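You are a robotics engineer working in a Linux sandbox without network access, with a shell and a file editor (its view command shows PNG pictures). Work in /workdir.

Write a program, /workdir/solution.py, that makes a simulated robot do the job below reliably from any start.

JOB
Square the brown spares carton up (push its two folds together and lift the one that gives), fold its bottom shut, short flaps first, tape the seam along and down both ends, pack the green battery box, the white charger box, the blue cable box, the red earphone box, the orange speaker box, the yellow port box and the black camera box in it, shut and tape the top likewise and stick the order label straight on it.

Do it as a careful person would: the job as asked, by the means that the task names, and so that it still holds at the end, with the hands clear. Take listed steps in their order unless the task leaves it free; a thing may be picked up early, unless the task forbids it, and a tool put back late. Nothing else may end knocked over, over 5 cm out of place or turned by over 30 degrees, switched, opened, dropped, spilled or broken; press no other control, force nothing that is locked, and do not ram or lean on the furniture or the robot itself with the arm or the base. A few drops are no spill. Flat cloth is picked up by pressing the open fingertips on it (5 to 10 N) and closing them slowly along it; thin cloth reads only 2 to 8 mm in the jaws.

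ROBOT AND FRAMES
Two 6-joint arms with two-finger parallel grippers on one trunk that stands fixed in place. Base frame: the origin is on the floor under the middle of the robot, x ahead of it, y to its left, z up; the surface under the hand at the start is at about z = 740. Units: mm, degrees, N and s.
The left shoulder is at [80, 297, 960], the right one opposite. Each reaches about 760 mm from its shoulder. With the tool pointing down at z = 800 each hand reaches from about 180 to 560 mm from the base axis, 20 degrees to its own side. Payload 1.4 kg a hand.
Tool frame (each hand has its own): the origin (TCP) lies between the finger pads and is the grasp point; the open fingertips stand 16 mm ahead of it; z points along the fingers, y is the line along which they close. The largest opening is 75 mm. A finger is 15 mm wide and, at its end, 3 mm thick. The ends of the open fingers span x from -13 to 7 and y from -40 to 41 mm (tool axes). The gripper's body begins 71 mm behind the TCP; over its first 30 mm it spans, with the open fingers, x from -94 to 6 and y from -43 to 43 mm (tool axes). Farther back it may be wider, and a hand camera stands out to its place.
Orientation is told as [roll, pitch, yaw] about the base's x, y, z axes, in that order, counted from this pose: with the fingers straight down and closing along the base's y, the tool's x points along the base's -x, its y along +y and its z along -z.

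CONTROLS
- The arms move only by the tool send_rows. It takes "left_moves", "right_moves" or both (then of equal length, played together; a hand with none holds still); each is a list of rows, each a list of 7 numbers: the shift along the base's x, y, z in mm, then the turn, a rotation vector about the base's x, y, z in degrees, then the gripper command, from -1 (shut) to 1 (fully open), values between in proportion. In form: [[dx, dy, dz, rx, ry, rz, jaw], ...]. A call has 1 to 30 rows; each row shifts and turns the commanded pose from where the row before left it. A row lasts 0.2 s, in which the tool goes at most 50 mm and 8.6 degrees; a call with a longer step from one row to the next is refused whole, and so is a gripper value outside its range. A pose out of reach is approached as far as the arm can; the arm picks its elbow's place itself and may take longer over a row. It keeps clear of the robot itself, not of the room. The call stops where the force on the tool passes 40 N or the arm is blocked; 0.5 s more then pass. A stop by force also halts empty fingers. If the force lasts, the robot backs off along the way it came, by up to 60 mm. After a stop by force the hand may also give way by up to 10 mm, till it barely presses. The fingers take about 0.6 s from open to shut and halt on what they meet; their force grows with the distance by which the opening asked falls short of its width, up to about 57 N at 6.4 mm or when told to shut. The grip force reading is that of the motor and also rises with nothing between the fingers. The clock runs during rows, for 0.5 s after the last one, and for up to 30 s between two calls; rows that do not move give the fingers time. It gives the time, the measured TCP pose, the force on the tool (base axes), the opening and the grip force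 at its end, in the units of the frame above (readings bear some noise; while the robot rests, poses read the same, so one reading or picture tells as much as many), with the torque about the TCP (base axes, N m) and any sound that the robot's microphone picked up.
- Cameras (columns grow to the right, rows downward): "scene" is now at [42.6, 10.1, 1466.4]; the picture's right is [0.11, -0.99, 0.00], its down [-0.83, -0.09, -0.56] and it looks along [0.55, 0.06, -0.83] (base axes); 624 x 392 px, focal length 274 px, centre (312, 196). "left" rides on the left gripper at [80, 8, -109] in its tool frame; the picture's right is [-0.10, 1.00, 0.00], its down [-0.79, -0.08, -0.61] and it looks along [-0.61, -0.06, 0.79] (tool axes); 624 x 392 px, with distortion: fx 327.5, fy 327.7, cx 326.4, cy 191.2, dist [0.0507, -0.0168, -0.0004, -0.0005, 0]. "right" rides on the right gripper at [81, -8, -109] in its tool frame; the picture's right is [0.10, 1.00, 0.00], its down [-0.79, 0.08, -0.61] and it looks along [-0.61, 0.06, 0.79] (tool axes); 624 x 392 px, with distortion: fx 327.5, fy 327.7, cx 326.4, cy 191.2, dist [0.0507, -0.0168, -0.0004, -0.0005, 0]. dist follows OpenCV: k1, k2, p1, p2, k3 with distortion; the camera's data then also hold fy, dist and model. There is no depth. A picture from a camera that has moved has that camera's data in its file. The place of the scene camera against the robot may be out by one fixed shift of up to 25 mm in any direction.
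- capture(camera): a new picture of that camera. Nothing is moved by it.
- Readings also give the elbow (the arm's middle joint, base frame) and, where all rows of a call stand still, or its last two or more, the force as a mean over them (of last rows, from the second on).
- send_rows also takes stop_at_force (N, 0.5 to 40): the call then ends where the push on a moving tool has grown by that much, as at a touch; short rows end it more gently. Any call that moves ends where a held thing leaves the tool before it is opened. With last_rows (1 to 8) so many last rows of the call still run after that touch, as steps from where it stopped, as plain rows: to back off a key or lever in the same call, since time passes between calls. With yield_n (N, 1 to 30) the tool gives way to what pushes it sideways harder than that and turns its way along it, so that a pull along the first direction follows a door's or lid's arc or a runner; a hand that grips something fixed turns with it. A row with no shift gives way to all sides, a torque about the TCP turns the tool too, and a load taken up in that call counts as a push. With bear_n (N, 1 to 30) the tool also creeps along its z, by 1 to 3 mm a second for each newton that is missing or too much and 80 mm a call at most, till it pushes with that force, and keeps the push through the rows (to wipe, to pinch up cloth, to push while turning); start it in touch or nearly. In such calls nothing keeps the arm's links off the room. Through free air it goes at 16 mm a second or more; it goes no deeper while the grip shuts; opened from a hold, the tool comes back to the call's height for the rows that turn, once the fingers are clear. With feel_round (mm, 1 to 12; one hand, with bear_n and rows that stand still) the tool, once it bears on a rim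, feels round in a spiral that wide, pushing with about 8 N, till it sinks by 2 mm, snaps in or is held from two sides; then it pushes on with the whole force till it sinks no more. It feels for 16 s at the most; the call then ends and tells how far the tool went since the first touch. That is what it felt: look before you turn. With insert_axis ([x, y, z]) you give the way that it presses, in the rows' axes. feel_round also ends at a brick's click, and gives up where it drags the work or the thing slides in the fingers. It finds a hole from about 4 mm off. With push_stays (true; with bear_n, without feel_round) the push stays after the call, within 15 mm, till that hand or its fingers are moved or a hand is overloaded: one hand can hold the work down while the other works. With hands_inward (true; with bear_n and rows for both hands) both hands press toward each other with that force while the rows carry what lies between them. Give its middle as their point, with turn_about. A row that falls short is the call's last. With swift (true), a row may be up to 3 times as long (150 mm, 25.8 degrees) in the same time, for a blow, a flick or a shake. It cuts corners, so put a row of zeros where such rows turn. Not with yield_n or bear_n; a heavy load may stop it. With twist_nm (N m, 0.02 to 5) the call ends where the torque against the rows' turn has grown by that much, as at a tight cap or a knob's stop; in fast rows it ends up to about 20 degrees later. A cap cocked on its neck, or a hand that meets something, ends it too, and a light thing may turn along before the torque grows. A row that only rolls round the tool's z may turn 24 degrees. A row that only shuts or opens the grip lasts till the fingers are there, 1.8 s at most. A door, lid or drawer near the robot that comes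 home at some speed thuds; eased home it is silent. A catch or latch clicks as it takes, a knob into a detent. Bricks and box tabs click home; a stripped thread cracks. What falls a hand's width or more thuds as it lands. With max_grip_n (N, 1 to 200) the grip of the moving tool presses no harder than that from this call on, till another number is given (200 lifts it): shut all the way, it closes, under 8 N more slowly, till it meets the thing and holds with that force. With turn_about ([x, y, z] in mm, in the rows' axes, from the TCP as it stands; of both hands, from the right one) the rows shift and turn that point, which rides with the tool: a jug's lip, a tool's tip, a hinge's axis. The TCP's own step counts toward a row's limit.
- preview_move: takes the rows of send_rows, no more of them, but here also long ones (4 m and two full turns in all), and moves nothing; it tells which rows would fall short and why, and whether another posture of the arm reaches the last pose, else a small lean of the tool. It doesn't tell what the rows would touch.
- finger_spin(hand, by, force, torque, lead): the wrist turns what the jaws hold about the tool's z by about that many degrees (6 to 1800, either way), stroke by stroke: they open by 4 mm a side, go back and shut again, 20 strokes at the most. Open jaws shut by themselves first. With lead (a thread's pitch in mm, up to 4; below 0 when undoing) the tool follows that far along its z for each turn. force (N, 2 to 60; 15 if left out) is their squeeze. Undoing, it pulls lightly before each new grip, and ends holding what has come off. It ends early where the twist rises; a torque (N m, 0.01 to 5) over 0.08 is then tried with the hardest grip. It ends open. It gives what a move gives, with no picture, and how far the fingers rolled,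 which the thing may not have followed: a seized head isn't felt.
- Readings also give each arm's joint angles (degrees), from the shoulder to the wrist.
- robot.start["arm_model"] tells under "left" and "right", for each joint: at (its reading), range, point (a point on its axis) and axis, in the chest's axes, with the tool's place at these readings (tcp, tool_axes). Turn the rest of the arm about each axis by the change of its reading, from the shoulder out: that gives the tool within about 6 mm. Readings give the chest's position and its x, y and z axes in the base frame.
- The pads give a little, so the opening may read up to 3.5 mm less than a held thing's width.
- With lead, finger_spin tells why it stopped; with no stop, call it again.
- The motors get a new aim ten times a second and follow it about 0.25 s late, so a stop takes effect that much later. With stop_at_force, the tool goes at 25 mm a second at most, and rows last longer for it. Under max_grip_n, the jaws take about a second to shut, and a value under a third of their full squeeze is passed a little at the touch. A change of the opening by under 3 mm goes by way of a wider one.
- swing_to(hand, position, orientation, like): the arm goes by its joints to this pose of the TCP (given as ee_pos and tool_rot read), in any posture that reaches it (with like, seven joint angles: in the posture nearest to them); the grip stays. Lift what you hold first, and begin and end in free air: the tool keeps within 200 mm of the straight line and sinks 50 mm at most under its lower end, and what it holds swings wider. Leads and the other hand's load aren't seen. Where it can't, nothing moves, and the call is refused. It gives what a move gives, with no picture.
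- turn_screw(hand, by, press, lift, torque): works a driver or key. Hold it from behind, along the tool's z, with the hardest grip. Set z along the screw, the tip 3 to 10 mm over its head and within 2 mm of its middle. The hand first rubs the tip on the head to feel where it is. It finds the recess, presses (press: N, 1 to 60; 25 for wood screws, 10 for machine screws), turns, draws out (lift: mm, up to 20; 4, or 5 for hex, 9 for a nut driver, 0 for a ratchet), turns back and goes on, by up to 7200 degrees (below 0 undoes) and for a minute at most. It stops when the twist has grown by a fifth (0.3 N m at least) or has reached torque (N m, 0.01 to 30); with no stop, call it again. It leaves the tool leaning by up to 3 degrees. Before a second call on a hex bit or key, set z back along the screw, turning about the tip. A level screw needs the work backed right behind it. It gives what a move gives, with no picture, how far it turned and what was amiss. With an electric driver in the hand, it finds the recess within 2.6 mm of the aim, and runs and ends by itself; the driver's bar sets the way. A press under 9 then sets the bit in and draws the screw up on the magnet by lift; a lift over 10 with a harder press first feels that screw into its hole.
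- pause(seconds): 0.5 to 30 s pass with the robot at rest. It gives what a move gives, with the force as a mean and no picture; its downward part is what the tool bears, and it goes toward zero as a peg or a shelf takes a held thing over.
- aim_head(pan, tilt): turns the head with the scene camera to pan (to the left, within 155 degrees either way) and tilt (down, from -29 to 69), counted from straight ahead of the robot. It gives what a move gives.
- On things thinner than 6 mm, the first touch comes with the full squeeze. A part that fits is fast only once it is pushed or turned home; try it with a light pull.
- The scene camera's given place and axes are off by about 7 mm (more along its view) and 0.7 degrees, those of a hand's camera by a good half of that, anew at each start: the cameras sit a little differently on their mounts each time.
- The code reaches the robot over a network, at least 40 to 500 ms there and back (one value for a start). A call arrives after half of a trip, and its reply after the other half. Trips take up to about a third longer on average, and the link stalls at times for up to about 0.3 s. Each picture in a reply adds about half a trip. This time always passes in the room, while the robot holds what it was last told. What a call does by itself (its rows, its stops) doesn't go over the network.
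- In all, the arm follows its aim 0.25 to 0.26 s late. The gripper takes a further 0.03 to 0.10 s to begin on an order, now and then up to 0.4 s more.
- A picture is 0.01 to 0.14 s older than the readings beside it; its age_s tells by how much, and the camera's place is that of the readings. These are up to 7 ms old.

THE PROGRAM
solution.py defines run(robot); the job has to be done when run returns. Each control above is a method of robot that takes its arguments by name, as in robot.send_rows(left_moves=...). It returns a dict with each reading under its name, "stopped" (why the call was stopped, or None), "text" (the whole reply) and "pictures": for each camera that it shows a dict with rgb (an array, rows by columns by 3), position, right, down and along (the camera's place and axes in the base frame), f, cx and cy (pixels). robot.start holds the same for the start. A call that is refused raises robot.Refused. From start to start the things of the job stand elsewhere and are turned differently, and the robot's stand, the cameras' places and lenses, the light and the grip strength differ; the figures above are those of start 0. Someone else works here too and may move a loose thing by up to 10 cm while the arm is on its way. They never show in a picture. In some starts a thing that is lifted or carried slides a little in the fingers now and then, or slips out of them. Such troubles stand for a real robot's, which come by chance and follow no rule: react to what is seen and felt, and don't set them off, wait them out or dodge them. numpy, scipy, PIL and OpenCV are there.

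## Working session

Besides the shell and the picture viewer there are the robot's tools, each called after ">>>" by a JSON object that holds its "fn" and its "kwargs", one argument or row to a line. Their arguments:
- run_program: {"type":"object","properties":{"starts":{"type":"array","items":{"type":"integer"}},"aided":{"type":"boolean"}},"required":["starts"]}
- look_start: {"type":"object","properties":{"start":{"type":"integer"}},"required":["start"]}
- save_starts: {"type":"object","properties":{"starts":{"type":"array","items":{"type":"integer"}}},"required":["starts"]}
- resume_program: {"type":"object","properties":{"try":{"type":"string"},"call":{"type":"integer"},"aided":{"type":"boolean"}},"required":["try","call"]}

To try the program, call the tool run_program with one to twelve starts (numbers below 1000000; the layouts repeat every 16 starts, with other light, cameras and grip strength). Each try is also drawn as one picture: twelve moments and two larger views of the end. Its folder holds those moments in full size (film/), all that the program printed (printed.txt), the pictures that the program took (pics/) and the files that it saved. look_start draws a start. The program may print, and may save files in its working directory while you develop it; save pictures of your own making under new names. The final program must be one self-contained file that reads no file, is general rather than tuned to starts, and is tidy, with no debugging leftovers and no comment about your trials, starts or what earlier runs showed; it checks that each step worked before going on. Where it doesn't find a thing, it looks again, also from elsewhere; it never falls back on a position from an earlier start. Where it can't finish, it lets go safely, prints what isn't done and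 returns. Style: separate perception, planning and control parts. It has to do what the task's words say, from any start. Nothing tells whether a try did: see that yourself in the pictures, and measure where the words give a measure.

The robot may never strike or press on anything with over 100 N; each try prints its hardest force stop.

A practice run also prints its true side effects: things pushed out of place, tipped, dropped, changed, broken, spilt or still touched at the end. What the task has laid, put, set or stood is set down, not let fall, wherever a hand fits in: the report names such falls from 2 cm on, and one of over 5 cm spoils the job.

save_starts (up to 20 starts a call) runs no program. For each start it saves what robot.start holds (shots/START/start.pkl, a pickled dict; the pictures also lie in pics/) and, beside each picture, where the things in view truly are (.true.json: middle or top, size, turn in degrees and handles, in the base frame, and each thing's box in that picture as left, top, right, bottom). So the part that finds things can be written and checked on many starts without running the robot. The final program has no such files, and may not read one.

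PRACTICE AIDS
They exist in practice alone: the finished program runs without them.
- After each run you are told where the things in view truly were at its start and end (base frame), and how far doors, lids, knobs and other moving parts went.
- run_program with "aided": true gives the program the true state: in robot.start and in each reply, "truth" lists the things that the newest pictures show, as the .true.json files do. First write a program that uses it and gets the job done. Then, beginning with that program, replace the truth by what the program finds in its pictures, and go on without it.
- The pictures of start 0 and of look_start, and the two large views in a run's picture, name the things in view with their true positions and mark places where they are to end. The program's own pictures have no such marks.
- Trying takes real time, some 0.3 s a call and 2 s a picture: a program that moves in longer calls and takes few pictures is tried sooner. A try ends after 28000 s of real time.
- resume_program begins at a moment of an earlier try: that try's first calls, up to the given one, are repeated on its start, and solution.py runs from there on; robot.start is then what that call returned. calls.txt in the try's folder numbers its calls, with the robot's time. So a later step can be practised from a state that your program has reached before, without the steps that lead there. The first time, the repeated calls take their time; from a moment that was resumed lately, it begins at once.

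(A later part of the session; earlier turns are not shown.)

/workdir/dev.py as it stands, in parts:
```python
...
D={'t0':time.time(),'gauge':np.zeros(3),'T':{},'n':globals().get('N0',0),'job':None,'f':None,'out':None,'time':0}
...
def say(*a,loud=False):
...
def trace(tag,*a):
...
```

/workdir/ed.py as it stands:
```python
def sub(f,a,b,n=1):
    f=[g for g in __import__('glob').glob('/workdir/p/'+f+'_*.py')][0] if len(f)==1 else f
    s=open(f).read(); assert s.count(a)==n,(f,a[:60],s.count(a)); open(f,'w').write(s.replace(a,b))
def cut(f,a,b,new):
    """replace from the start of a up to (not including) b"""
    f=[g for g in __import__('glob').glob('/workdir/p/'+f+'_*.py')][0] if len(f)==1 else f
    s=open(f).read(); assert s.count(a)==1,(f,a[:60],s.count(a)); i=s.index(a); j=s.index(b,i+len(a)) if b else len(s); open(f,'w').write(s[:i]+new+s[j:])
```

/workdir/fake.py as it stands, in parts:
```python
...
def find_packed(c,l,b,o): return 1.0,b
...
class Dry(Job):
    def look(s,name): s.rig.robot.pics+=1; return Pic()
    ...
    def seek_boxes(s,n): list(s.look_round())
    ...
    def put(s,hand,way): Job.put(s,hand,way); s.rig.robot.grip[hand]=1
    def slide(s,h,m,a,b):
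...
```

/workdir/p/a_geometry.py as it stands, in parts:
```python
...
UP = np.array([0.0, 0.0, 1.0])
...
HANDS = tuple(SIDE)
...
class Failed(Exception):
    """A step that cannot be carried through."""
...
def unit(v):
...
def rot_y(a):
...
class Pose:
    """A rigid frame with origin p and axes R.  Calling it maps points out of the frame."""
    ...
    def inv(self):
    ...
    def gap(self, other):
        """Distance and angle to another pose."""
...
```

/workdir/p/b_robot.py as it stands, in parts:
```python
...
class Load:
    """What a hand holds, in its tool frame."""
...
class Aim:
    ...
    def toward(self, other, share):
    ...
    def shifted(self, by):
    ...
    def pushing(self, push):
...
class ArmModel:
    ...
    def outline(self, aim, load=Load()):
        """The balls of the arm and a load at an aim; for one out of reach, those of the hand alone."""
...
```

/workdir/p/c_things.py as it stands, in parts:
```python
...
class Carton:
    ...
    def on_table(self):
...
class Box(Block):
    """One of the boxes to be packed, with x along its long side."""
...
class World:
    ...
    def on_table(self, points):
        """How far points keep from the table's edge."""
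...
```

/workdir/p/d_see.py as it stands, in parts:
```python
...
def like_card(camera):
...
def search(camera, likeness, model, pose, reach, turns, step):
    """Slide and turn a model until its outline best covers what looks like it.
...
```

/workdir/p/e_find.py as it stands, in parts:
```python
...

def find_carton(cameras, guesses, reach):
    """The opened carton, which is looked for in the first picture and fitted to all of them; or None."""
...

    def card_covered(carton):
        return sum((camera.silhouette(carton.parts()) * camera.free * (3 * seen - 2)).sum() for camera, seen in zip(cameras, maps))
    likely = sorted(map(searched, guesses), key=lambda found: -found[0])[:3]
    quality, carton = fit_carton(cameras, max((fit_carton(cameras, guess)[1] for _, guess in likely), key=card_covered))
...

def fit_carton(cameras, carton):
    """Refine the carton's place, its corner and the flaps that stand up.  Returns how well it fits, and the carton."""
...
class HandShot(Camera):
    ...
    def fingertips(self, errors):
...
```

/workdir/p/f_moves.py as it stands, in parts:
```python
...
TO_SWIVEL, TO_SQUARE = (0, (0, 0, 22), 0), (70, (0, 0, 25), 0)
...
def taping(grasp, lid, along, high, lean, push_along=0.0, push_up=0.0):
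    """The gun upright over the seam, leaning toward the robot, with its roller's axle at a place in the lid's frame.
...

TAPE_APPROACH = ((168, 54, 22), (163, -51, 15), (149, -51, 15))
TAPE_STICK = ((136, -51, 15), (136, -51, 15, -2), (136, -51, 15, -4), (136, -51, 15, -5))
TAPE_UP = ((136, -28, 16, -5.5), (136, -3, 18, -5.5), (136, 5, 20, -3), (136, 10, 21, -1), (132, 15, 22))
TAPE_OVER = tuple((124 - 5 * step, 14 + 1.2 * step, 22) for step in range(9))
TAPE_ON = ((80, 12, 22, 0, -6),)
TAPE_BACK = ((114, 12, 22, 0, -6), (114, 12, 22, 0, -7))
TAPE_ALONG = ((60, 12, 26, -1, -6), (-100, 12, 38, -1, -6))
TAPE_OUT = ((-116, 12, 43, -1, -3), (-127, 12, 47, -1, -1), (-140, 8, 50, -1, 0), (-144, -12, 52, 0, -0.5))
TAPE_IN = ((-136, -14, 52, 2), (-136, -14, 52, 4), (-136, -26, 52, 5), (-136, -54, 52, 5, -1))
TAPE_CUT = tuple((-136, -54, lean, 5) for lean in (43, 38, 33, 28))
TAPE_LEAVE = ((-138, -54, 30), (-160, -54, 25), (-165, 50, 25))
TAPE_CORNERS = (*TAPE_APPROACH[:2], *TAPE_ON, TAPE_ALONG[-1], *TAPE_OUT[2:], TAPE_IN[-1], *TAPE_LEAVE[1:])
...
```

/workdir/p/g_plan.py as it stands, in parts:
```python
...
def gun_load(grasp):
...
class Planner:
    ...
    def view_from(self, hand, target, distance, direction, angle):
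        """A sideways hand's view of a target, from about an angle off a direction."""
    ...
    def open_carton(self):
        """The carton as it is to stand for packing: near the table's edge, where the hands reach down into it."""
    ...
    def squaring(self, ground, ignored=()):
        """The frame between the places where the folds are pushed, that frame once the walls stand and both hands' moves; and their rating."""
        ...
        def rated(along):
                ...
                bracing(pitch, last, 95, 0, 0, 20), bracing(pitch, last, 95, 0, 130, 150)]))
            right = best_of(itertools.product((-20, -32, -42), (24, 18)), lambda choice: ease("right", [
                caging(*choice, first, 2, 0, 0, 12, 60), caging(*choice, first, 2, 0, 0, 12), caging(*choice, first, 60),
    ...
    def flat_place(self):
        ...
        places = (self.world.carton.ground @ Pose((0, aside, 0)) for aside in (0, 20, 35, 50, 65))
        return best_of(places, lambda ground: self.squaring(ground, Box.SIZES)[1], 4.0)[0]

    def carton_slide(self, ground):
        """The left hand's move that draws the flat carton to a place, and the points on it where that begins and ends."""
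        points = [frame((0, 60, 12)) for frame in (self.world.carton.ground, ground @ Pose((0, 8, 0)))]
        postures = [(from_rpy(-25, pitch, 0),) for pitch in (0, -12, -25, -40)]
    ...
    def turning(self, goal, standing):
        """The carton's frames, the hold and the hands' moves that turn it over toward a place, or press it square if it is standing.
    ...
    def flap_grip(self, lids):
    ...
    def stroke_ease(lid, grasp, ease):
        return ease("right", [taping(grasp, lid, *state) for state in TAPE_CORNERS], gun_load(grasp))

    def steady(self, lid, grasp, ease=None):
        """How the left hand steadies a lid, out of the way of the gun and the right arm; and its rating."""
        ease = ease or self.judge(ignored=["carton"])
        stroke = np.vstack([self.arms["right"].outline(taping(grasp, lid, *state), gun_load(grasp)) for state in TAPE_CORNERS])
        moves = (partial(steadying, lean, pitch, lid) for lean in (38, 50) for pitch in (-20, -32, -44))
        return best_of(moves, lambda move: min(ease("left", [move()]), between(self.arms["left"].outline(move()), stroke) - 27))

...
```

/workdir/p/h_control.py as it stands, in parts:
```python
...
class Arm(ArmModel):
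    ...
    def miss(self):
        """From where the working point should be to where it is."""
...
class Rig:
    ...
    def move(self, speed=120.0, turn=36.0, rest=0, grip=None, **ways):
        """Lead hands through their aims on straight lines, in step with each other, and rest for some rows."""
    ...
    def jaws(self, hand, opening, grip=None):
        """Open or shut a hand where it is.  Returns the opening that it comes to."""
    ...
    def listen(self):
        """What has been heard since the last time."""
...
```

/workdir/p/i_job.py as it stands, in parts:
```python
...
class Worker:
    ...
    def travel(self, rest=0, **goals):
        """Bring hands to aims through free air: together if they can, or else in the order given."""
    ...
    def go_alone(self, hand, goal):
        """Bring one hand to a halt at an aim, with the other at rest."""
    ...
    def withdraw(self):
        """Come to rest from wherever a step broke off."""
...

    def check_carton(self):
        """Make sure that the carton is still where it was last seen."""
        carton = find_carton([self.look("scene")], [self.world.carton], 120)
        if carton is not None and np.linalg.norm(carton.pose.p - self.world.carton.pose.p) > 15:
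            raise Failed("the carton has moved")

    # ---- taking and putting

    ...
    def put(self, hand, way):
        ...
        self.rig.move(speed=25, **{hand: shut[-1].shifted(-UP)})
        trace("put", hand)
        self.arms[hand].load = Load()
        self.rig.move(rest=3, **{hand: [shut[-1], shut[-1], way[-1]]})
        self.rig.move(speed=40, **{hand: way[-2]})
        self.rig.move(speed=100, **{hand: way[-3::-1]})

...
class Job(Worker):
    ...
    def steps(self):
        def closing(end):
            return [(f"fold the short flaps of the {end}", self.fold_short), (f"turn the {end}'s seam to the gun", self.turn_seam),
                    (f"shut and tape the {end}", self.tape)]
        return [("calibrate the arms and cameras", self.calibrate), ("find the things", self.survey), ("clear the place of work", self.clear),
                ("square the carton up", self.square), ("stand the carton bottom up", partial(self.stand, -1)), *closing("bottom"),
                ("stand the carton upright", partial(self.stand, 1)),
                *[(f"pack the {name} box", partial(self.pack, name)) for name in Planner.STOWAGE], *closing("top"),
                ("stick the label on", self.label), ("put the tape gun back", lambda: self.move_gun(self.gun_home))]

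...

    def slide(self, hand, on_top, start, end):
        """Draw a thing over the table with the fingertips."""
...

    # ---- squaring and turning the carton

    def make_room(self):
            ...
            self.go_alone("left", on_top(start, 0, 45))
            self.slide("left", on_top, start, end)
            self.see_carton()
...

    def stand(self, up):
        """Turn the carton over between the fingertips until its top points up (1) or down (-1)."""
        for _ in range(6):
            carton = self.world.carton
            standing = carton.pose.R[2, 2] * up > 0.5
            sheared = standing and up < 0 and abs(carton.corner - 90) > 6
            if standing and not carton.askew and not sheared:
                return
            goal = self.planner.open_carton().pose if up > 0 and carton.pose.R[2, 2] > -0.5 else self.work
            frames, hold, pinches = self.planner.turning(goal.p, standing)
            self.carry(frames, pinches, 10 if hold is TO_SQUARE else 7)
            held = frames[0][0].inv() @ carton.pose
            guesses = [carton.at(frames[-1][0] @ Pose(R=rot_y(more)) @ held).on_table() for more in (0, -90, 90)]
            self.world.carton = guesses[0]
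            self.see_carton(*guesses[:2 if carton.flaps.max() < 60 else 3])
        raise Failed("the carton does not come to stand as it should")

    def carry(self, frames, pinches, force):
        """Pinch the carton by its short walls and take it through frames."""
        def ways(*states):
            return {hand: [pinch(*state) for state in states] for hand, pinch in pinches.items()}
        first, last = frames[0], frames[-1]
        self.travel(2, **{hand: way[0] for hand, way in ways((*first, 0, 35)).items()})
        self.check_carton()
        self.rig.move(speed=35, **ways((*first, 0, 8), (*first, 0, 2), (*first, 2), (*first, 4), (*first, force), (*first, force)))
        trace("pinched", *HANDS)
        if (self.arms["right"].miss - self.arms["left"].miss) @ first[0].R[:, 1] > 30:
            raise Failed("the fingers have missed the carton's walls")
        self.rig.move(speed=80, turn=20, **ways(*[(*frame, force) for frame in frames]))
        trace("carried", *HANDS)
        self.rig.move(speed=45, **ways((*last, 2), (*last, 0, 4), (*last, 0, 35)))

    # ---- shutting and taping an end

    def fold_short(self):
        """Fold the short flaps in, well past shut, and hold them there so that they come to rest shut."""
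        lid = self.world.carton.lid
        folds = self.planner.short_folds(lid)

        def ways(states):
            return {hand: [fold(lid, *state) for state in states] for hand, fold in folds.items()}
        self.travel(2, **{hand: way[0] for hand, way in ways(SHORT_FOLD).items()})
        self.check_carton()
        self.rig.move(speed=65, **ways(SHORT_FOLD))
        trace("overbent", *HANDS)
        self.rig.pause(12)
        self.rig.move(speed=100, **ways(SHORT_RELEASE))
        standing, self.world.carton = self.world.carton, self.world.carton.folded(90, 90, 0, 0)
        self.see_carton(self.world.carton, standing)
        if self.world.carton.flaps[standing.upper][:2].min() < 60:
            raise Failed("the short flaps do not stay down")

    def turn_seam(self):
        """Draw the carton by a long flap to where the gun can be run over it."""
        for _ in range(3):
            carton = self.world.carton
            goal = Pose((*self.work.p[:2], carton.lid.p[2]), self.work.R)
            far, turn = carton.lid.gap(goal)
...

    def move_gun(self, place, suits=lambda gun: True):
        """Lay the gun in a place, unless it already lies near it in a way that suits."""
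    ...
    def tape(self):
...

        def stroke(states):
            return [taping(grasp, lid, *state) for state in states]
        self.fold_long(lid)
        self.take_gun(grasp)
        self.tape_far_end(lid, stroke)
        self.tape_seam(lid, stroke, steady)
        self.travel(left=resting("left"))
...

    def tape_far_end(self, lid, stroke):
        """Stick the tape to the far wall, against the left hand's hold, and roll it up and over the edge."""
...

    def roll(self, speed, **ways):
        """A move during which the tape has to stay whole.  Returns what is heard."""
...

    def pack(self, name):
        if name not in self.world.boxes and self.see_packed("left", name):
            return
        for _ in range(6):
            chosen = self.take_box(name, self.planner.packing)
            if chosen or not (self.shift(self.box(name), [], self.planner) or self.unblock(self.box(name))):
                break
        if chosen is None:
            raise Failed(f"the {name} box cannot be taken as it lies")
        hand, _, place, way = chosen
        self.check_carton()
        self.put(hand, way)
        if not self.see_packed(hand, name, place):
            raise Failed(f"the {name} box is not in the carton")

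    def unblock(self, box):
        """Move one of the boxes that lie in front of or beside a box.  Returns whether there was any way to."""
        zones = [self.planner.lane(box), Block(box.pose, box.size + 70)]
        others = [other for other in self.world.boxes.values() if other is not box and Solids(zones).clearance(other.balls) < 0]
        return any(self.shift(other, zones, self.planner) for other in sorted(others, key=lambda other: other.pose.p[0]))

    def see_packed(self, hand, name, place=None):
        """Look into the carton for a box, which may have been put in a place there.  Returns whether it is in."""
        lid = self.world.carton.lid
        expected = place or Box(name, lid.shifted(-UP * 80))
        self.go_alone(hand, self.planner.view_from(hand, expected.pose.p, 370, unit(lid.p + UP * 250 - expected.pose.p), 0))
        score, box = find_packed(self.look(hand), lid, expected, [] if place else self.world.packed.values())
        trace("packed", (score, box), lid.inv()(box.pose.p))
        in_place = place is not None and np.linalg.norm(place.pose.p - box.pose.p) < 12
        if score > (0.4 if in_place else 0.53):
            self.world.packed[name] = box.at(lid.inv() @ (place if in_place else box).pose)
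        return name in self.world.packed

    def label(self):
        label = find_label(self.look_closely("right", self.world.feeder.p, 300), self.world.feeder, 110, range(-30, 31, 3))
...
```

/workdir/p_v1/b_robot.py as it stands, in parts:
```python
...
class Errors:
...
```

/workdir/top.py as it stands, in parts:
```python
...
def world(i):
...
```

```bash
cd /workdir && sed -n '/^def touch/,/^class ArmModel/p' p/b_robot.py | head -12; grep -n "def give" -A8 p/b_robot.py; cat > e1.py <<'E'
from ed import *
cut('i',"    def stand(self, up):","    def carry(self",'''    def stand(self, up):
        """Turn the carton over between the fingertips until its top points up (1) or down (-1)."""
        for _ in range(8):
            carton = self.world.carton
            standing = carton.pose.R[2, 2] * up > 0.5
            sheared = standing and up < 0 and abs(carton.corner - 90) > 6
            if standing and not carton.askew and not sheared:
                return
            frames, hold, pinches = self.planner.turning(self.work.p, standing)
            self.carry(frames, pinches, 10 if hold is TO_SQUARE else 7)
            held = frames[0][0].inv() @ carton.pose
            guesses = [carton.at(frames[-1][0] @ Pose(R=rot_y(more)) @ held).on_table() for more in (0, -90, 90)]
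            self.world.carton = guesses[0]
            self.see_carton(*guesses[:2 if carton.flaps.max() < 60 else 3])
        raise Failed("the carton does not come to stand as it should")

''')
cut('i',"    def carry(self","    # ---- shutting and taping",'''    def carry(self, frames, pinches, force):
        """Pinch the carton by its short walls and take it through frames, for as long as it stays between the fingers."""
        def ways(*states):
            return {hand: [pinch(*state) for state in states] for hand, pinch in pinches.items()}

        def holding():
            return max(np.linalg.norm(arm.miss) for arm in self.arms.values()) < 22
        first, last = frames[0], frames[-1]
        self.travel(2, **{hand: way[0] for hand, way in ways((*first, 0, 35)).items()})
        self.check_carton()
        self.rig.move(speed=35, **ways((*first, 0, 8), (*first, 0, 2), (*first, 2), (*first, 4), (*first, force), (*first, force)))
        trace("pinched", *HANDS)
        if not holding():
            raise Failed("the fingers have missed the carton's walls")
        for part in (frames[:-5], frames[-5:-3], frames[-3:]):
            self.rig.move(speed=80, turn=20, **ways(*[(*frame, force) for frame in part]))
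            trace("carried", *HANDS)
            if not holding():
                last = (part[-1][0].shifted(UP * max(0, *[arm.miss[2] for arm in self.arms.values()])), part[-1][1])
                break
        self.rig.move(speed=45, **ways((*last, 2), (*last, 0, 4), (*last, 0, 35)))

    def draw(self, place):
        """Draw the carton over the table by a long flap, till its middle is at a place and its seam along that place's x."""
        for _ in range(4):
            carton = self.world.carton
            goal = Pose((*place.p[:2], carton.lid.p[2]), place.R)
            far, turn = carton.lid.gap(goal)
            if far < 22 and turn < 7:
                return
            lids = [carton.lid.toward(goal, share) for share in np.linspace(0, 1, 5)]
            grip = self.planner.flap_grip(lids)
            self.go_alone("left", grip(lids[0], 45, 50))
            self.rig.move(speed=80, left=grip(lids[0], 0, 50))
            if self.rig.jaws("left", 0.0, self.FULL_GRIP) > 0.7:
                trace("flap", "left")
                self.rig.move(speed=60, turn=20, rest=1, left=[grip(lid) for lid in lids])
                self.world.carton = carton.at(goal @ carton.lid.inv() @ carton.pose)
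            self.rig.jaws("left", 50)
            self.rig.move(left=self.arms["left"].aim.shifted(UP * 50))
            self.see_carton(self.world.carton, carton)
        raise Failed("the carton does not follow its flap")

''')
cut('i',"    def turn_seam(self):","    def move_gun(self","")
sub('i','''            return [(f"fold the short flaps of the {end}", self.fold_short), (f"turn the {end}'s seam to the gun", self.turn_seam),
                    (f"shut and tape the {end}", self.tape)]''','''            return [(f"fold the short flaps of the {end}", self.fold_short),
                    (f"turn the {end}'s seam to the gun", lambda: self.draw(self.work)), (f"shut and tape the {end}", self.tape)]''')
sub('i','''partial(self.stand, 1)),
''','''partial(self.stand, 1)),
                ("draw the carton near", lambda: self.draw(self.planner.open_carton().lid)),
''')
# taping
sub('f','''TAPE_APPROACH = ''','''def stroke(grasp, lid, states):
    return [taping(grasp, lid, *state) for state in states]


TAPE_APPROACH = ''')
sub('g','[taping(grasp, lid, *state) for state in TAPE_CORNERS], gun_load','stroke(grasp, lid, TAPE_CORNERS), gun_load')
sub('g','stroke = np.vstack([self.arms["right"].outline(taping(grasp, lid, *state), gun_load(grasp)) for state in TAPE_CORNERS])','swept = np.vstack([self.arms["right"].outline(aim, gun_load(grasp)) for aim in stroke(grasp, lid, TAPE_CORNERS)])')
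sub('g','outline(move()), stroke) - 27','outline(move()), swept) - 27')
sub('i','''
        def stroke(states):
            return [taping(grasp, lid, *state) for state in states]
''','')
sub('i','self.tape_far_end(lid, stroke)\n        self.tape_seam(lid, stroke, steady)','self.tape_far_end(grasp, lid)\n        self.tape_seam(grasp, lid, steady)')
cut('i',"    def tape_far_end(self","    def roll(self",'''    def tape_far_end(self, grasp, lid):
        """Stick the tape to the far wall, against the left hand's hold, and roll it up and over the edge."""
        hold, right, way = self.arms["left"].aim, self.arms["right"], partial(stroke, grasp, lid)

        def holding(*pushes):
            return [hold.pushing(hold.push + lid.R[:, 0] * push) for push in pushes]
        self.travel(right=way(TAPE_APPROACH)[0])
        self.rig.move(speed=60, right=way(TAPE_APPROACH))
        trace("stroke", lid, "near")
        self.rig.listen()
        self.rig.move(speed=35, rest=2, right=way(TAPE_STICK), left=holding(0, 1, 2, 3))
        trace("stroke", lid, "stuck")
        at_wall = right.point
        self.rig.move(speed=35, right=way(TAPE_UP[:1]))
        heard = self.rig.listen()
        if "rip" not in heard + self.roll(35, right=way(TAPE_UP[1:]), left=holding(3, 2, 1, 0)):
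            raise Failed("the tape has not taken on the carton")
        trace("stroke", lid, "up")
        # Pressed down, the roller would catch on the flaps' ends; but the tape tears if it is drawn far without pressure.
        for along, high, lean in TAPE_OVER:
            self.roll(35, right=way([(along, high, lean)]))
            if (at_wall - right.point) @ lid.R[:, 0] > 24:
                break
        else:
            raise Failed("the gun does not get over the carton's edge")
        trace("stroke", lid, "over")
        for landing in ([(along, 10, lean, 0, -push) for push in (0, 1, 3, 6, 7)], TAPE_BACK):
            if "rip" in self.roll(35, right=way([*landing, *TAPE_ON])):
                return
            trace("stroke", lid, "dry")
        raise Failed("the tape has not taken on the flaps")

    def tape_seam(self, grasp, lid, steady):
        """With the flaps held by the tape, take the left hand aside, and roll along the seam and on over the near end."""
        hold = self.arms["left"].aim
        aside = [hold.pushing(-UP * 3), hold.shifted(lid.R @ (-5, 0, 12)), hold.shifted(lid.R @ (-20, 80, 20)),
                 steady().shifted(lid.R @ (-40, 40, 25)), steady().shifted(UP * 12)]
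        trace("stroke", lid, "on")
        self.rig.move(speed=100, left=aside)
        self.rig.move(speed=40, left=[steady(2), steady(6), steady(10)])
        self.roll(60, right=stroke(grasp, lid, TAPE_ALONG))
        trace("stroke", lid, "along")
        felt = lid.shifted(UP * np.clip(self.arms["right"].miss[2], -8, 3))
        self.tape_near_end(grasp, felt, steady)
        self.rig.move(speed=80, left=[steady(), *aside[:2:-1]])

    def tape_near_end(self, grasp, lid, steady):
        """Feel for the lid's near edge with the roller, roll down the wall against the left hand's hold, and cut."""
        self.roll(30, right=stroke(grasp, lid, TAPE_OUT), left=steady(14))
        for _ in range(3):
            trace("stroke", lid, "out")
            if self.arms["right"].miss[2] < 8:
                break
            lid = lid @ Pose((-6, 0, -2))
            self.roll(30, right=stroke(grasp, lid, TAPE_OUT[-1:]))
        self.rig.move(speed=32, right=stroke(grasp, lid, TAPE_IN), left=[steady(14, -push) for push in (1, 2, 3)])
        trace("stroke", lid, "down")
        for aim in stroke(grasp, lid, TAPE_CUT):
            if "snap" in self.rig.listen():
                break
            self.rig.move(turn=15, right=aim)
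        self.rig.move(speed=50, right=stroke(grasp, lid, TAPE_LEAVE), left=steady(14))

''')
# packing
cut('i',"    def pack(self, name):","    def unblock(self",'''    def pack(self, name):
        """Put a box into the carton.  It is in once the jaws have held it all the way to its place there."""
        if name not in self.world.boxes and self.has_fallen_in(name):
            return
        for _ in range(6):
            chosen = self.take_box(name, self.planner.packing)
            if chosen or not (self.shift(self.box(name), [], self.planner) or self.unblock(self.box(name))):
                break
        if chosen is None:
            raise Failed(f"the {name} box cannot be taken as it lies")
        hand, _, place, way = chosen
        self.check_carton()
        self.put(hand, way)
        self.world.packed[name] = place.at(self.world.carton.lid.inv() @ place.pose)

    def has_fallen_in(self, name):
        """Look for a box that is lost, in the carton and on the table.  Returns whether it is in the carton."""
        lid = self.world.carton.lid
        expected = Box(name, lid.shifted(-UP * 80))
        self.go_alone("left", self.planner.view_from("left", expected.pose.p, 370, UP, 0))
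        score, box = find_packed(self.look("left"), lid, expected, self.world.packed.values())
        trace("packed", (score, box), lid.inv()(box.pose.p))
        if score < 0.65:
            try:
                self.seek_boxes([name])
                return False
            except Failed:
                if score < 0.2:
                    raise
        self.world.packed[name] = box.at(lid.inv() @ box.pose)
        return True

''')
cut('i',"    def see_packed(self","    def label(self","")
sub('i','''        trace("put", hand)
        self.arms[hand].load = Load()
''','''        trace("put", hand)
        self.arms[hand].load = Load()
        if self.arms[hand].width < 10:
            raise Failed(f"the {hand} hand has lost what it held")
''')
# check_carton
cut('i',"    def check_carton(self):","    # ---- taking and putting",'''    def check_carton(self):
        """Make sure that the carton is still where it was last seen."""
        if has_moved(self.look("scene"), self.world.carton):
            raise Failed("the carton has moved")

''')
sub('e','''def fit_carton(cameras, carton):''','''def has_moved(camera, carton):
    """Whether the carton shows clearly better somewhere else than where it is thought to be."""
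    seen = like_card(camera)
    here, (elsewhere, found) = search_carton(camera, seen, carton, 6, [0])[0], search_carton(camera, seen, carton, 120)
    trace("check", here, elsewhere, found)
    return elsewhere > here + 0.05 and found.pose.gap(carton.pose)[0] > 15


def fit_carton(cameras, carton):''')
cut('e','def find_carton(cameras','    def card_covered','''def search_carton(camera, seen, carton, reach, turns=range(-30, 31, 6)):
    parts = [carton.pose.inv()(part) for part in carton.parts()]
    score, pose = search(camera, seen, lambda pose: [pose(part) for part in parts], carton.pose, reach, turns, 6)
    return score, carton.at(pose)


def find_carton(cameras, guesses, reach):
    """The opened carton, which is looked for in the first picture and fitted to all of them; or None."""
    maps = [like_card(camera) for camera in cameras]

''')
sub('e','sorted(map(searched, guesses), key','sorted((search_carton(cameras[0], maps[0], guess, reach) for guess in guesses), key')
# slides
cut('i',"    def slide(self, hand, on_top","    # ---- squaring and turning",'''    def slide(self, hand, on_top, start, end, press=5.5, drag=1.0):
        """Draw a thing over the table with the fingertips."""
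        self.rig.move(speed=40, **{hand: [on_top(start, 0, 10), *[on_top(start, force) for force in (1, 3, press, press)]]})
        self.rig.move(speed=40, rest=1, **{hand: on_top(end).pushing(drag * unit(end - start) - press * UP)})
        trace("slid", hand)
        self.rig.move(speed=70, **{hand: [on_top(end, press / 2), on_top(end), on_top(end, 0, 45)]})

''')
sub('i','self.slide("left", on_top, start, end)','self.slide("left", on_top, start, end, 8.0, 4.0)')
sub('g','frame((0, 60, 12))','frame((0, 60, 6))')
sub('g','itertools.product((-20, -32, -42), (24, 18))','itertools.product((-20, -32), (24, 18))')
sub('g','self.squaring(ground, Box.SIZES)[1], 4.0)','self.squaring(ground, Box.SIZES)[1], 6.0)')
E
PYTHONPATH=. python3 e1.py; cat > x2.py <<'E'
def after(job):
    rig=job.rig; job.make_room(); R=job.arms['right']
    def th():
        job.look('scene'); T=D['T']; return np.mean([180-T[n]['now'] if 'back' in n else T[n]['now'] for n in ('carton back wall','carton left wall','carton right wall') if n in T])
    H=[8,3.5,6]; k=int(abs(job.rig.robot.start['left_ee_pos'][0])*10)%3
    for want in (H[k:]+H[:k]):
        (first,last,brace,cage),rating=job.planner.squaring(job.world.carton.ground)
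        out=[]
        try:
            job.travel(2,left=brace(first,2,0,8,50),right=cage(first,2,0,0,12,60))
            rig.move(speed=80,left=brace(first,2,0,7,12),right=cage(first,2,0,0,12,10)); rig.move(speed=30,rest=2,left=brace(first,2,0,3),right=cage(first,2,0,2,12,-7))
            off=R.miss[2]-3.5; hi=off+want-3.5; out.append('off %.1f'%off)
            def squeeze(*states,rest=2): rig.move(speed=50,turn=20,rest=rest,left=[brace(first,c,f) for c,f in states],right=[cage(first,c,f,0,0,hi) for c,f in states])
            rig.move(speed=30,rest=1,right=cage(first,2,0,0,12,hi)); out.append('z %.1f'%(R.miss[2]+want))
            squeeze((2,3),(2,3),(2,6),(2,6)); out.append('%.1f'%(R.miss[2]+want))
            squeeze((12,8))
            for f in (10,12,14,16,18,20,22,24):
                squeeze((12,f)); t=th()
                if t>4 or np.linalg.norm(R.miss)>60: break
            out.append('f %d -> %.1f miss %d strain %d'%(f,t,np.linalg.norm(R.miss),job.arms['left'].strain))
            squeeze((12,6),(2,4),(2,0)); rig.move(left=brace(first,2,0,14),right=cage(first,2,0,0,14,hi)); rig.move(left=brace(first,2,0,12,50),right=cage(first,2,0,0,12,60))
        except Failed as e: out.append(str(e)[:40]); job.withdraw()
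        say('SQ h%.1f'%want,*out,loud=True)
        job.see_carton()
E
python3 mk.py last=2 extra=x2.py;  OMP_NUM_THREADS=1 timeout 500 python3 fake.py 0:16 'WARN|failed|Error' | cut -c1-200 | head -20
```

```text
def touch(point, R, push=(0, 0, 0), jaw=0.0, finger=0):
    """The aim with axes R that has the middle between the fingertips, or one of them (-1 or 1), at a point."""
    at = TIP + (0, finger * jaw / 2, 0)
    return Aim(Pose(point - R @ at, R), jaw, push, at)


class ArmModel:
174:    def give(self, q, aim):
175-        """By how many degrees the joints give way to an aim's push and the load."""
176-        if not self.load.weight and not aim.push.any():
177-            return np.zeros(6)
178-        torque = self.levers(q, aim.at) @ aim.push + self.burden(q)
179-        return np.degrees(torque / self.STIFFNESS) + self.FLEX * torque
180-
181-    def balls(self, q, jaw):
182-        return np.vstack([self.kin.balls(q, jaw), carried(self.kin.forward(q), self.load.balls)])
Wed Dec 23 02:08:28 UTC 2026
0(0) 2:CRASH Traceback (most recent call last): | 2:CRASH  File "/workdir/fake.py", line 73, in dry | 2:CRASH    try: j.run() | 2:CRASH         ~~~~~^^ | 2:CRASH  File "/workdir/p/i_job.py", line 275,
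1(1) 2:CRASH Traceback (most recent call last): | 2:CRASH  File "/workdir/fake.py", line 73, in dry | 2:CRASH    try: j.run() | 2:CRASH         ~~~~~^^ | 2:CRASH  File "/workdir/p/i_job.py", line 275,
2(2) 2:CRASH Traceback (most recent call last): | 2:CRASH  File "/workdir/fake.py", line 73, in dry | 2:CRASH    try: j.run() | 2:CRASH         ~~~~~^^ | 2:CRASH  File "/workdir/p/i_job.py", line 275,
3(3) 2:CRASH Traceback (most recent call last): | 2:CRASH  File "/workdir/fake.py", line 73, in dry | 2:CRASH    try: j.run() | 2:CRASH         ~~~~~^^ | 2:CRASH  File "/workdir/p/i_job.py", line 275,
4(4) 2:CRASH Traceback (most recent call last): | 2:CRASH  File "/workdir/fake.py", line 73, in dry | 2:CRASH    try: j.run() | 2:CRASH         ~~~~~^^ | 2:CRASH  File "/workdir/p/i_job.py", line 275,
5(5) 2:CRASH Traceback (most recent call last): | 2:CRASH  File "/workdir/fake.py", line 73, in dry | 2:CRASH    try: j.run() | 2:CRASH         ~~~~~^^ | 2:CRASH  File "/workdir/p/i_job.py", line 275,
6(6) 2:CRASH Traceback (most recent call last): | 2:CRASH  File "/workdir/fake.py", line 73, in dry | 2:CRASH    try: j.run() | 2:CRASH         ~~~~~^^ | 2:CRASH  File "/workdir/p/i_job.py", line 275,
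7(7) 2:CRASH Traceback (most recent call last): | 2:CRASH  File "/workdir/fake.py", line 73, in dry | 2:CRASH    try: j.run() | 2:CRASH         ~~~~~^^ | 2:CRASH  File "/workdir/p/i_job.py", line 275,
8(8) 2:CRASH Traceback (most recent call last): | 2:CRASH  File "/workdir/fake.py", line 73, in dry | 2:CRASH    try: j.run() | 2:CRASH         ~~~~~^^ | 2:CRASH  File "/workdir/p/i_job.py", line 275,
9(9) 2:CRASH Traceback (most recent call last): | 2:CRASH  File "/workdir/fake.py", line 73, in dry | 2:CRASH    try: j.run() | 2:CRASH         ~~~~~^^ | 2:CRASH  File "/workdir/p/i_job.py", line 275,
10(10) 2:CRASH Traceback (most recent call last): | 2:CRASH  File "/workdir/fake.py", line 73, in dry | 2:CRASH    try: j.run() | 2:CRASH         ~~~~~^^ | 2:CRASH  File "/workdir/p/i_job.py", line 27
11(11) 2:CRASH Traceback (most recent call last): | 2:CRASH  File "/workdir/fake.py", line 73, in dry | 2:CRASH    try: j.run() | 2:CRASH         ~~~~~^^ | 2:CRASH  File "/workdir/p/i_job.py", line 27
12(12) 2:CRASH Traceback (most recent call last): | 2:CRASH  File "/workdir/fake.py", line 73, in dry | 2:CRASH    try: j.run() | 2:CRASH         ~~~~~^^ | 2:CRASH  File "/workdir/p/i_job.py", line 27
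13(13) 2:CRASH Traceback (most recent call last): | 2:CRASH  File "/workdir/fake.py", line 73, in dry | 2:CRASH    try: j.run() | 2:CRASH         ~~~~~^^ | 2:CRASH  File "/workdir/p/i_job.py", line 27
14(14) 2:CRASH Traceback (most recent call last): | 2:CRASH  File "/workdir/fake.py", line 73, in dry | 2:CRASH    try: j.run() | 2:CRASH         ~~~~~^^ | 2:CRASH  File "/workdir/p/i_job.py", line 27
15(15) 2:CRASH Traceback (most recent call last): | 2:CRASH  File "/workdir/fake.py", line 73, in dry | 2:CRASH    try: j.run() | 2:CRASH         ~~~~~^^ | 2:CRASH  File "/workdir/p/i_job.py", line 27
```

```bash
cd /workdir && ls && wc -l p/*.py && OMP_NUM_THREADS=1 timeout 300 python3 fake.py 0 '.' 2>&1 | tail -20
```

```text
__pycache__
a1.py
a2.py
a3.py
a4.py
a5.py
a6.py
a7.py
a8.py
a9.py
an1.py
an2.py
b1.py
b10.py
b11.py
b2.py
b3.py
b4.py
b5.py
b6.py
b7.py
b8.py
b9.py
c1.py
c2.py
c3.py
c4.py
c5.py
c6.py
c7.py
cache
coll.py
d1.py
dev.py
e1.py
ed.py
fake.py
final_v1.py
fitkin.py
gr.py
layouts.pkl
lib.py
mk.py
mk.sh
mont.py
near.py
off.py
p
p_v1
pics
pk.py
plib.py
rt.py
rt2.py
runs
shots
solution.py
src
st.py
start0
sv.py
t.sh
tips.py
top.py
tr.py
ts.sh
v.py
w36.py
why.py
x1.py
x2.py
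x3.py
x4.py
xs.py
   180 p/a_geometry.py
   190 p/b_robot.py
   194 p/c_things.py
   271 p/d_see.py
   244 p/e_find.py
   221 p/f_moves.py
   452 p/g_plan.py
   196 p/h_control.py
   712 p/i_job.py
  2660 total
0(0) 0:views 6 | 0:views 6 | 1:choose left viewing (0 -15 -8 420) 13 | 1:choose left viewing (0 -25 -5 420) 21 | 1:choose left viewing (0 -25 -29 420) 18 | 1:choose left viewing (0 -15 -42 420) 13 | 1:choose right viewing (0 -15 -16 420) 13 | 1:choose right viewing (0 -25 -11 420) 21 | 1:choose right viewing (0 -25 15 420) 21 | 1:choose right viewing (0 -15 23 420) 12 | 1:work [440,-20,740] -30 16 | 1:parking [440,-355,769]/80 13 | 2:shifting yel396,-295 | 2:box (1.00 yel396,-295) | 2:CRASH Traceback (most recent call last): | 2:CRASH  File "/workdir/fake.py", line 73, in dry | 2:CRASH    try: j.run() | 2:CRASH         ~~~~~^^ | 2:CRASH  File "/workdir/p/i_job.py", line 275, in run | 2:CRASH    self.attempt(step) | 2:CRASH    ~~~~~~~~~~~~^^^^^^ | 2:CRASH  File "/workdir/fake.py", line 69, in attempt | 2:CRASH    def attempt(s,step): step() | 2:CRASH                         ~~~~^^ | 2:CRASH  File "/workdir/p/i_job.py", line 320, in clear | 2:CRASH    self.attempt(partial(self.clear_away, box.name)) | 2:CRASH    ~~~~~~~~~~~~^^^^^^^^^^^^^^^^^^^^^^^^^^^^^^^^^^^^ | 2:CRASH  File "/workdir/fake.py", line 69, in attempt | 2:CRASH    def attempt(s,step): step() | 2:CRASH                         ~~~~^^ | 2:CRASH  File "/workdir/p/i_job.py", line 326, in clear_away | 2:CRASH    if Solids(zones).clearance(box.balls) > 0 and later.within_reach(box) or not self.shift(box, zones, later): | 2:CRASH                                                                                 ~~~~~~~~~~^^^^^^^^^^^^^^^^^^^ | 2:CRASH  File "/workdir/p/i_job.py", line 332, in shift | 2:CRASH    chosen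 = self.take_box(box.name, lambda box: self.planner.restaging(box, zones, later)) | 2:CRASH  File "/workdir/p/i_job.py", line 230, in take_box | 2:CRASH    self.take(hand, reaching(box, grasp), [box_width(box, grasp), *box.size[:2]], box_load(box, grasp), self.BOX_GRIP) | 2:CRASH    ~~~~~~~~~^^^^^^^^^^^^^^^^^^^^^^^^^^^^^^^^^^^^^^^^^^^^^^^^^^^^^^^^^^^^^^^^^^^^^^^^^^^^^^^^^^^^^^^^^^^^^^^^^^^^^^^^^ | 2:CRASH  File "/workdir/fake.py", line 64, in take | 2:CRASH    def take(s,hand,way,width,*a): s.rig.robot.grip[hand]=width; Job.take(s,hand,way,width,*a) | 2:CRASH                                                                 ~~~~~~~~^^^^^^^^^^^^^^^^^^^^^ | 2:CRASH  File "/workdir/p/i_job.py", line 194, in take | 2:CRASH    self.rig.move(speed=70, rest=2, **{hand: way[:-1]}) | 2:CRASH    ~~~~~~~~~~~~~^^^^^^^^^^^^^^^^^^^^^^^^^^^^^^^^^^^^^^ | 2:CRASH  File "/workdir/p/h_control.py", line 154, in move | 2:CRASH    self.play({hand: track[1:] + track[-1:] * rest for hand, track in tracks.items()}, **({"max_grip_n": grip} if grip else {})) | 2:CRASH    ~~~~~~~~~^^^^^^^^^^^^^^^^^^^^^^^^^^^^^^^^^^^^^^^^^^^^^^^^^^^^^^^^^^^^^^^^^^^^^^^^^^^^^^^^^^^^^^^^^^^^^^^^^^^^^^^^^^^^^^^^^^^ | 2:CRASH  File "/workdir/fake.py", line 43, in play | 2:CRASH    _play(self,tracks,**o) | 2:CRASH    ~~~~~^^^^^^^^^^^^^^^^^ | 2:CRASH  File "/workdir/p/h_control.py", line 122, in play | 2:CRASH    self.send({hand: rows[hand][first:last] + [[0.0] * 6 + rows[hand][last - 1][6:]] * settling for hand in rows}, options) | 2:CRASH    ~~~~~~~~~^^^^^^^^^^^^^^^^^^^^^^^^^^^^^^^^^^^^^^^^^^^^^^^^^^^^^^^^^^^^^^^^^^^^^^^^^^^^^^^^^^^^^^^^^^^^^^^^^^^^^^^^^^^^^^ | 2:CRASH  File "/workdir/p/h_control.py", line 133, in send | 2:CRASH    reply = self.take(self.call("send_rows", **{hand + "_moves": rows[hand] for hand in rows},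 **options)) | 2:CRASH                      ~~~~~~~~~^^^^^^^^^^^^^^^^^^^^^^^^^^^^^^^^^^^^^^^^^^^^^^^^^^^^^^^^^^^^^^^^^^^^^^^^^^ | 2:CRASH  File "/workdir/p/h_control.py", line 96, in call | 2:CRASH    return getattr(self.robot, control)(**arguments) | 2:CRASH           ~~~~~~~~~~~~~~~~~~~~~~~~~~~~^^^^^^^^^^^^^ | 2:CRASH  File "/workdir/fake.py", line 19, in send_rows | 2:CRASH    s.t+=n*.2+.8; return s.reply() | 2:CRASH                         ~~~~~~~^^ | 2:CRASH  File "/workdir/fake.py", line 14, in reply | 2:CRASH    r.update({h+'_joint angles':np.insert(q,2,0),h+'_ee_pos':P.p,h+'_tool_rot':Rotation.from_matrix(P.R@TOOL_DOWN).as_euler('xyz',degrees=True),h+'_gripper_width':max(s.w[h],s.grip[h])}) | 2:CRASH                                                                                                                                                                   ~~~^^^^^^^^^^^^^^^^^^ | 2:CRASHTypeError: '>' not supported between instances of 'list' and 'float' | 2:CRASH | 2:END 0: 98s 26 calls 11 pics cpu 0
```

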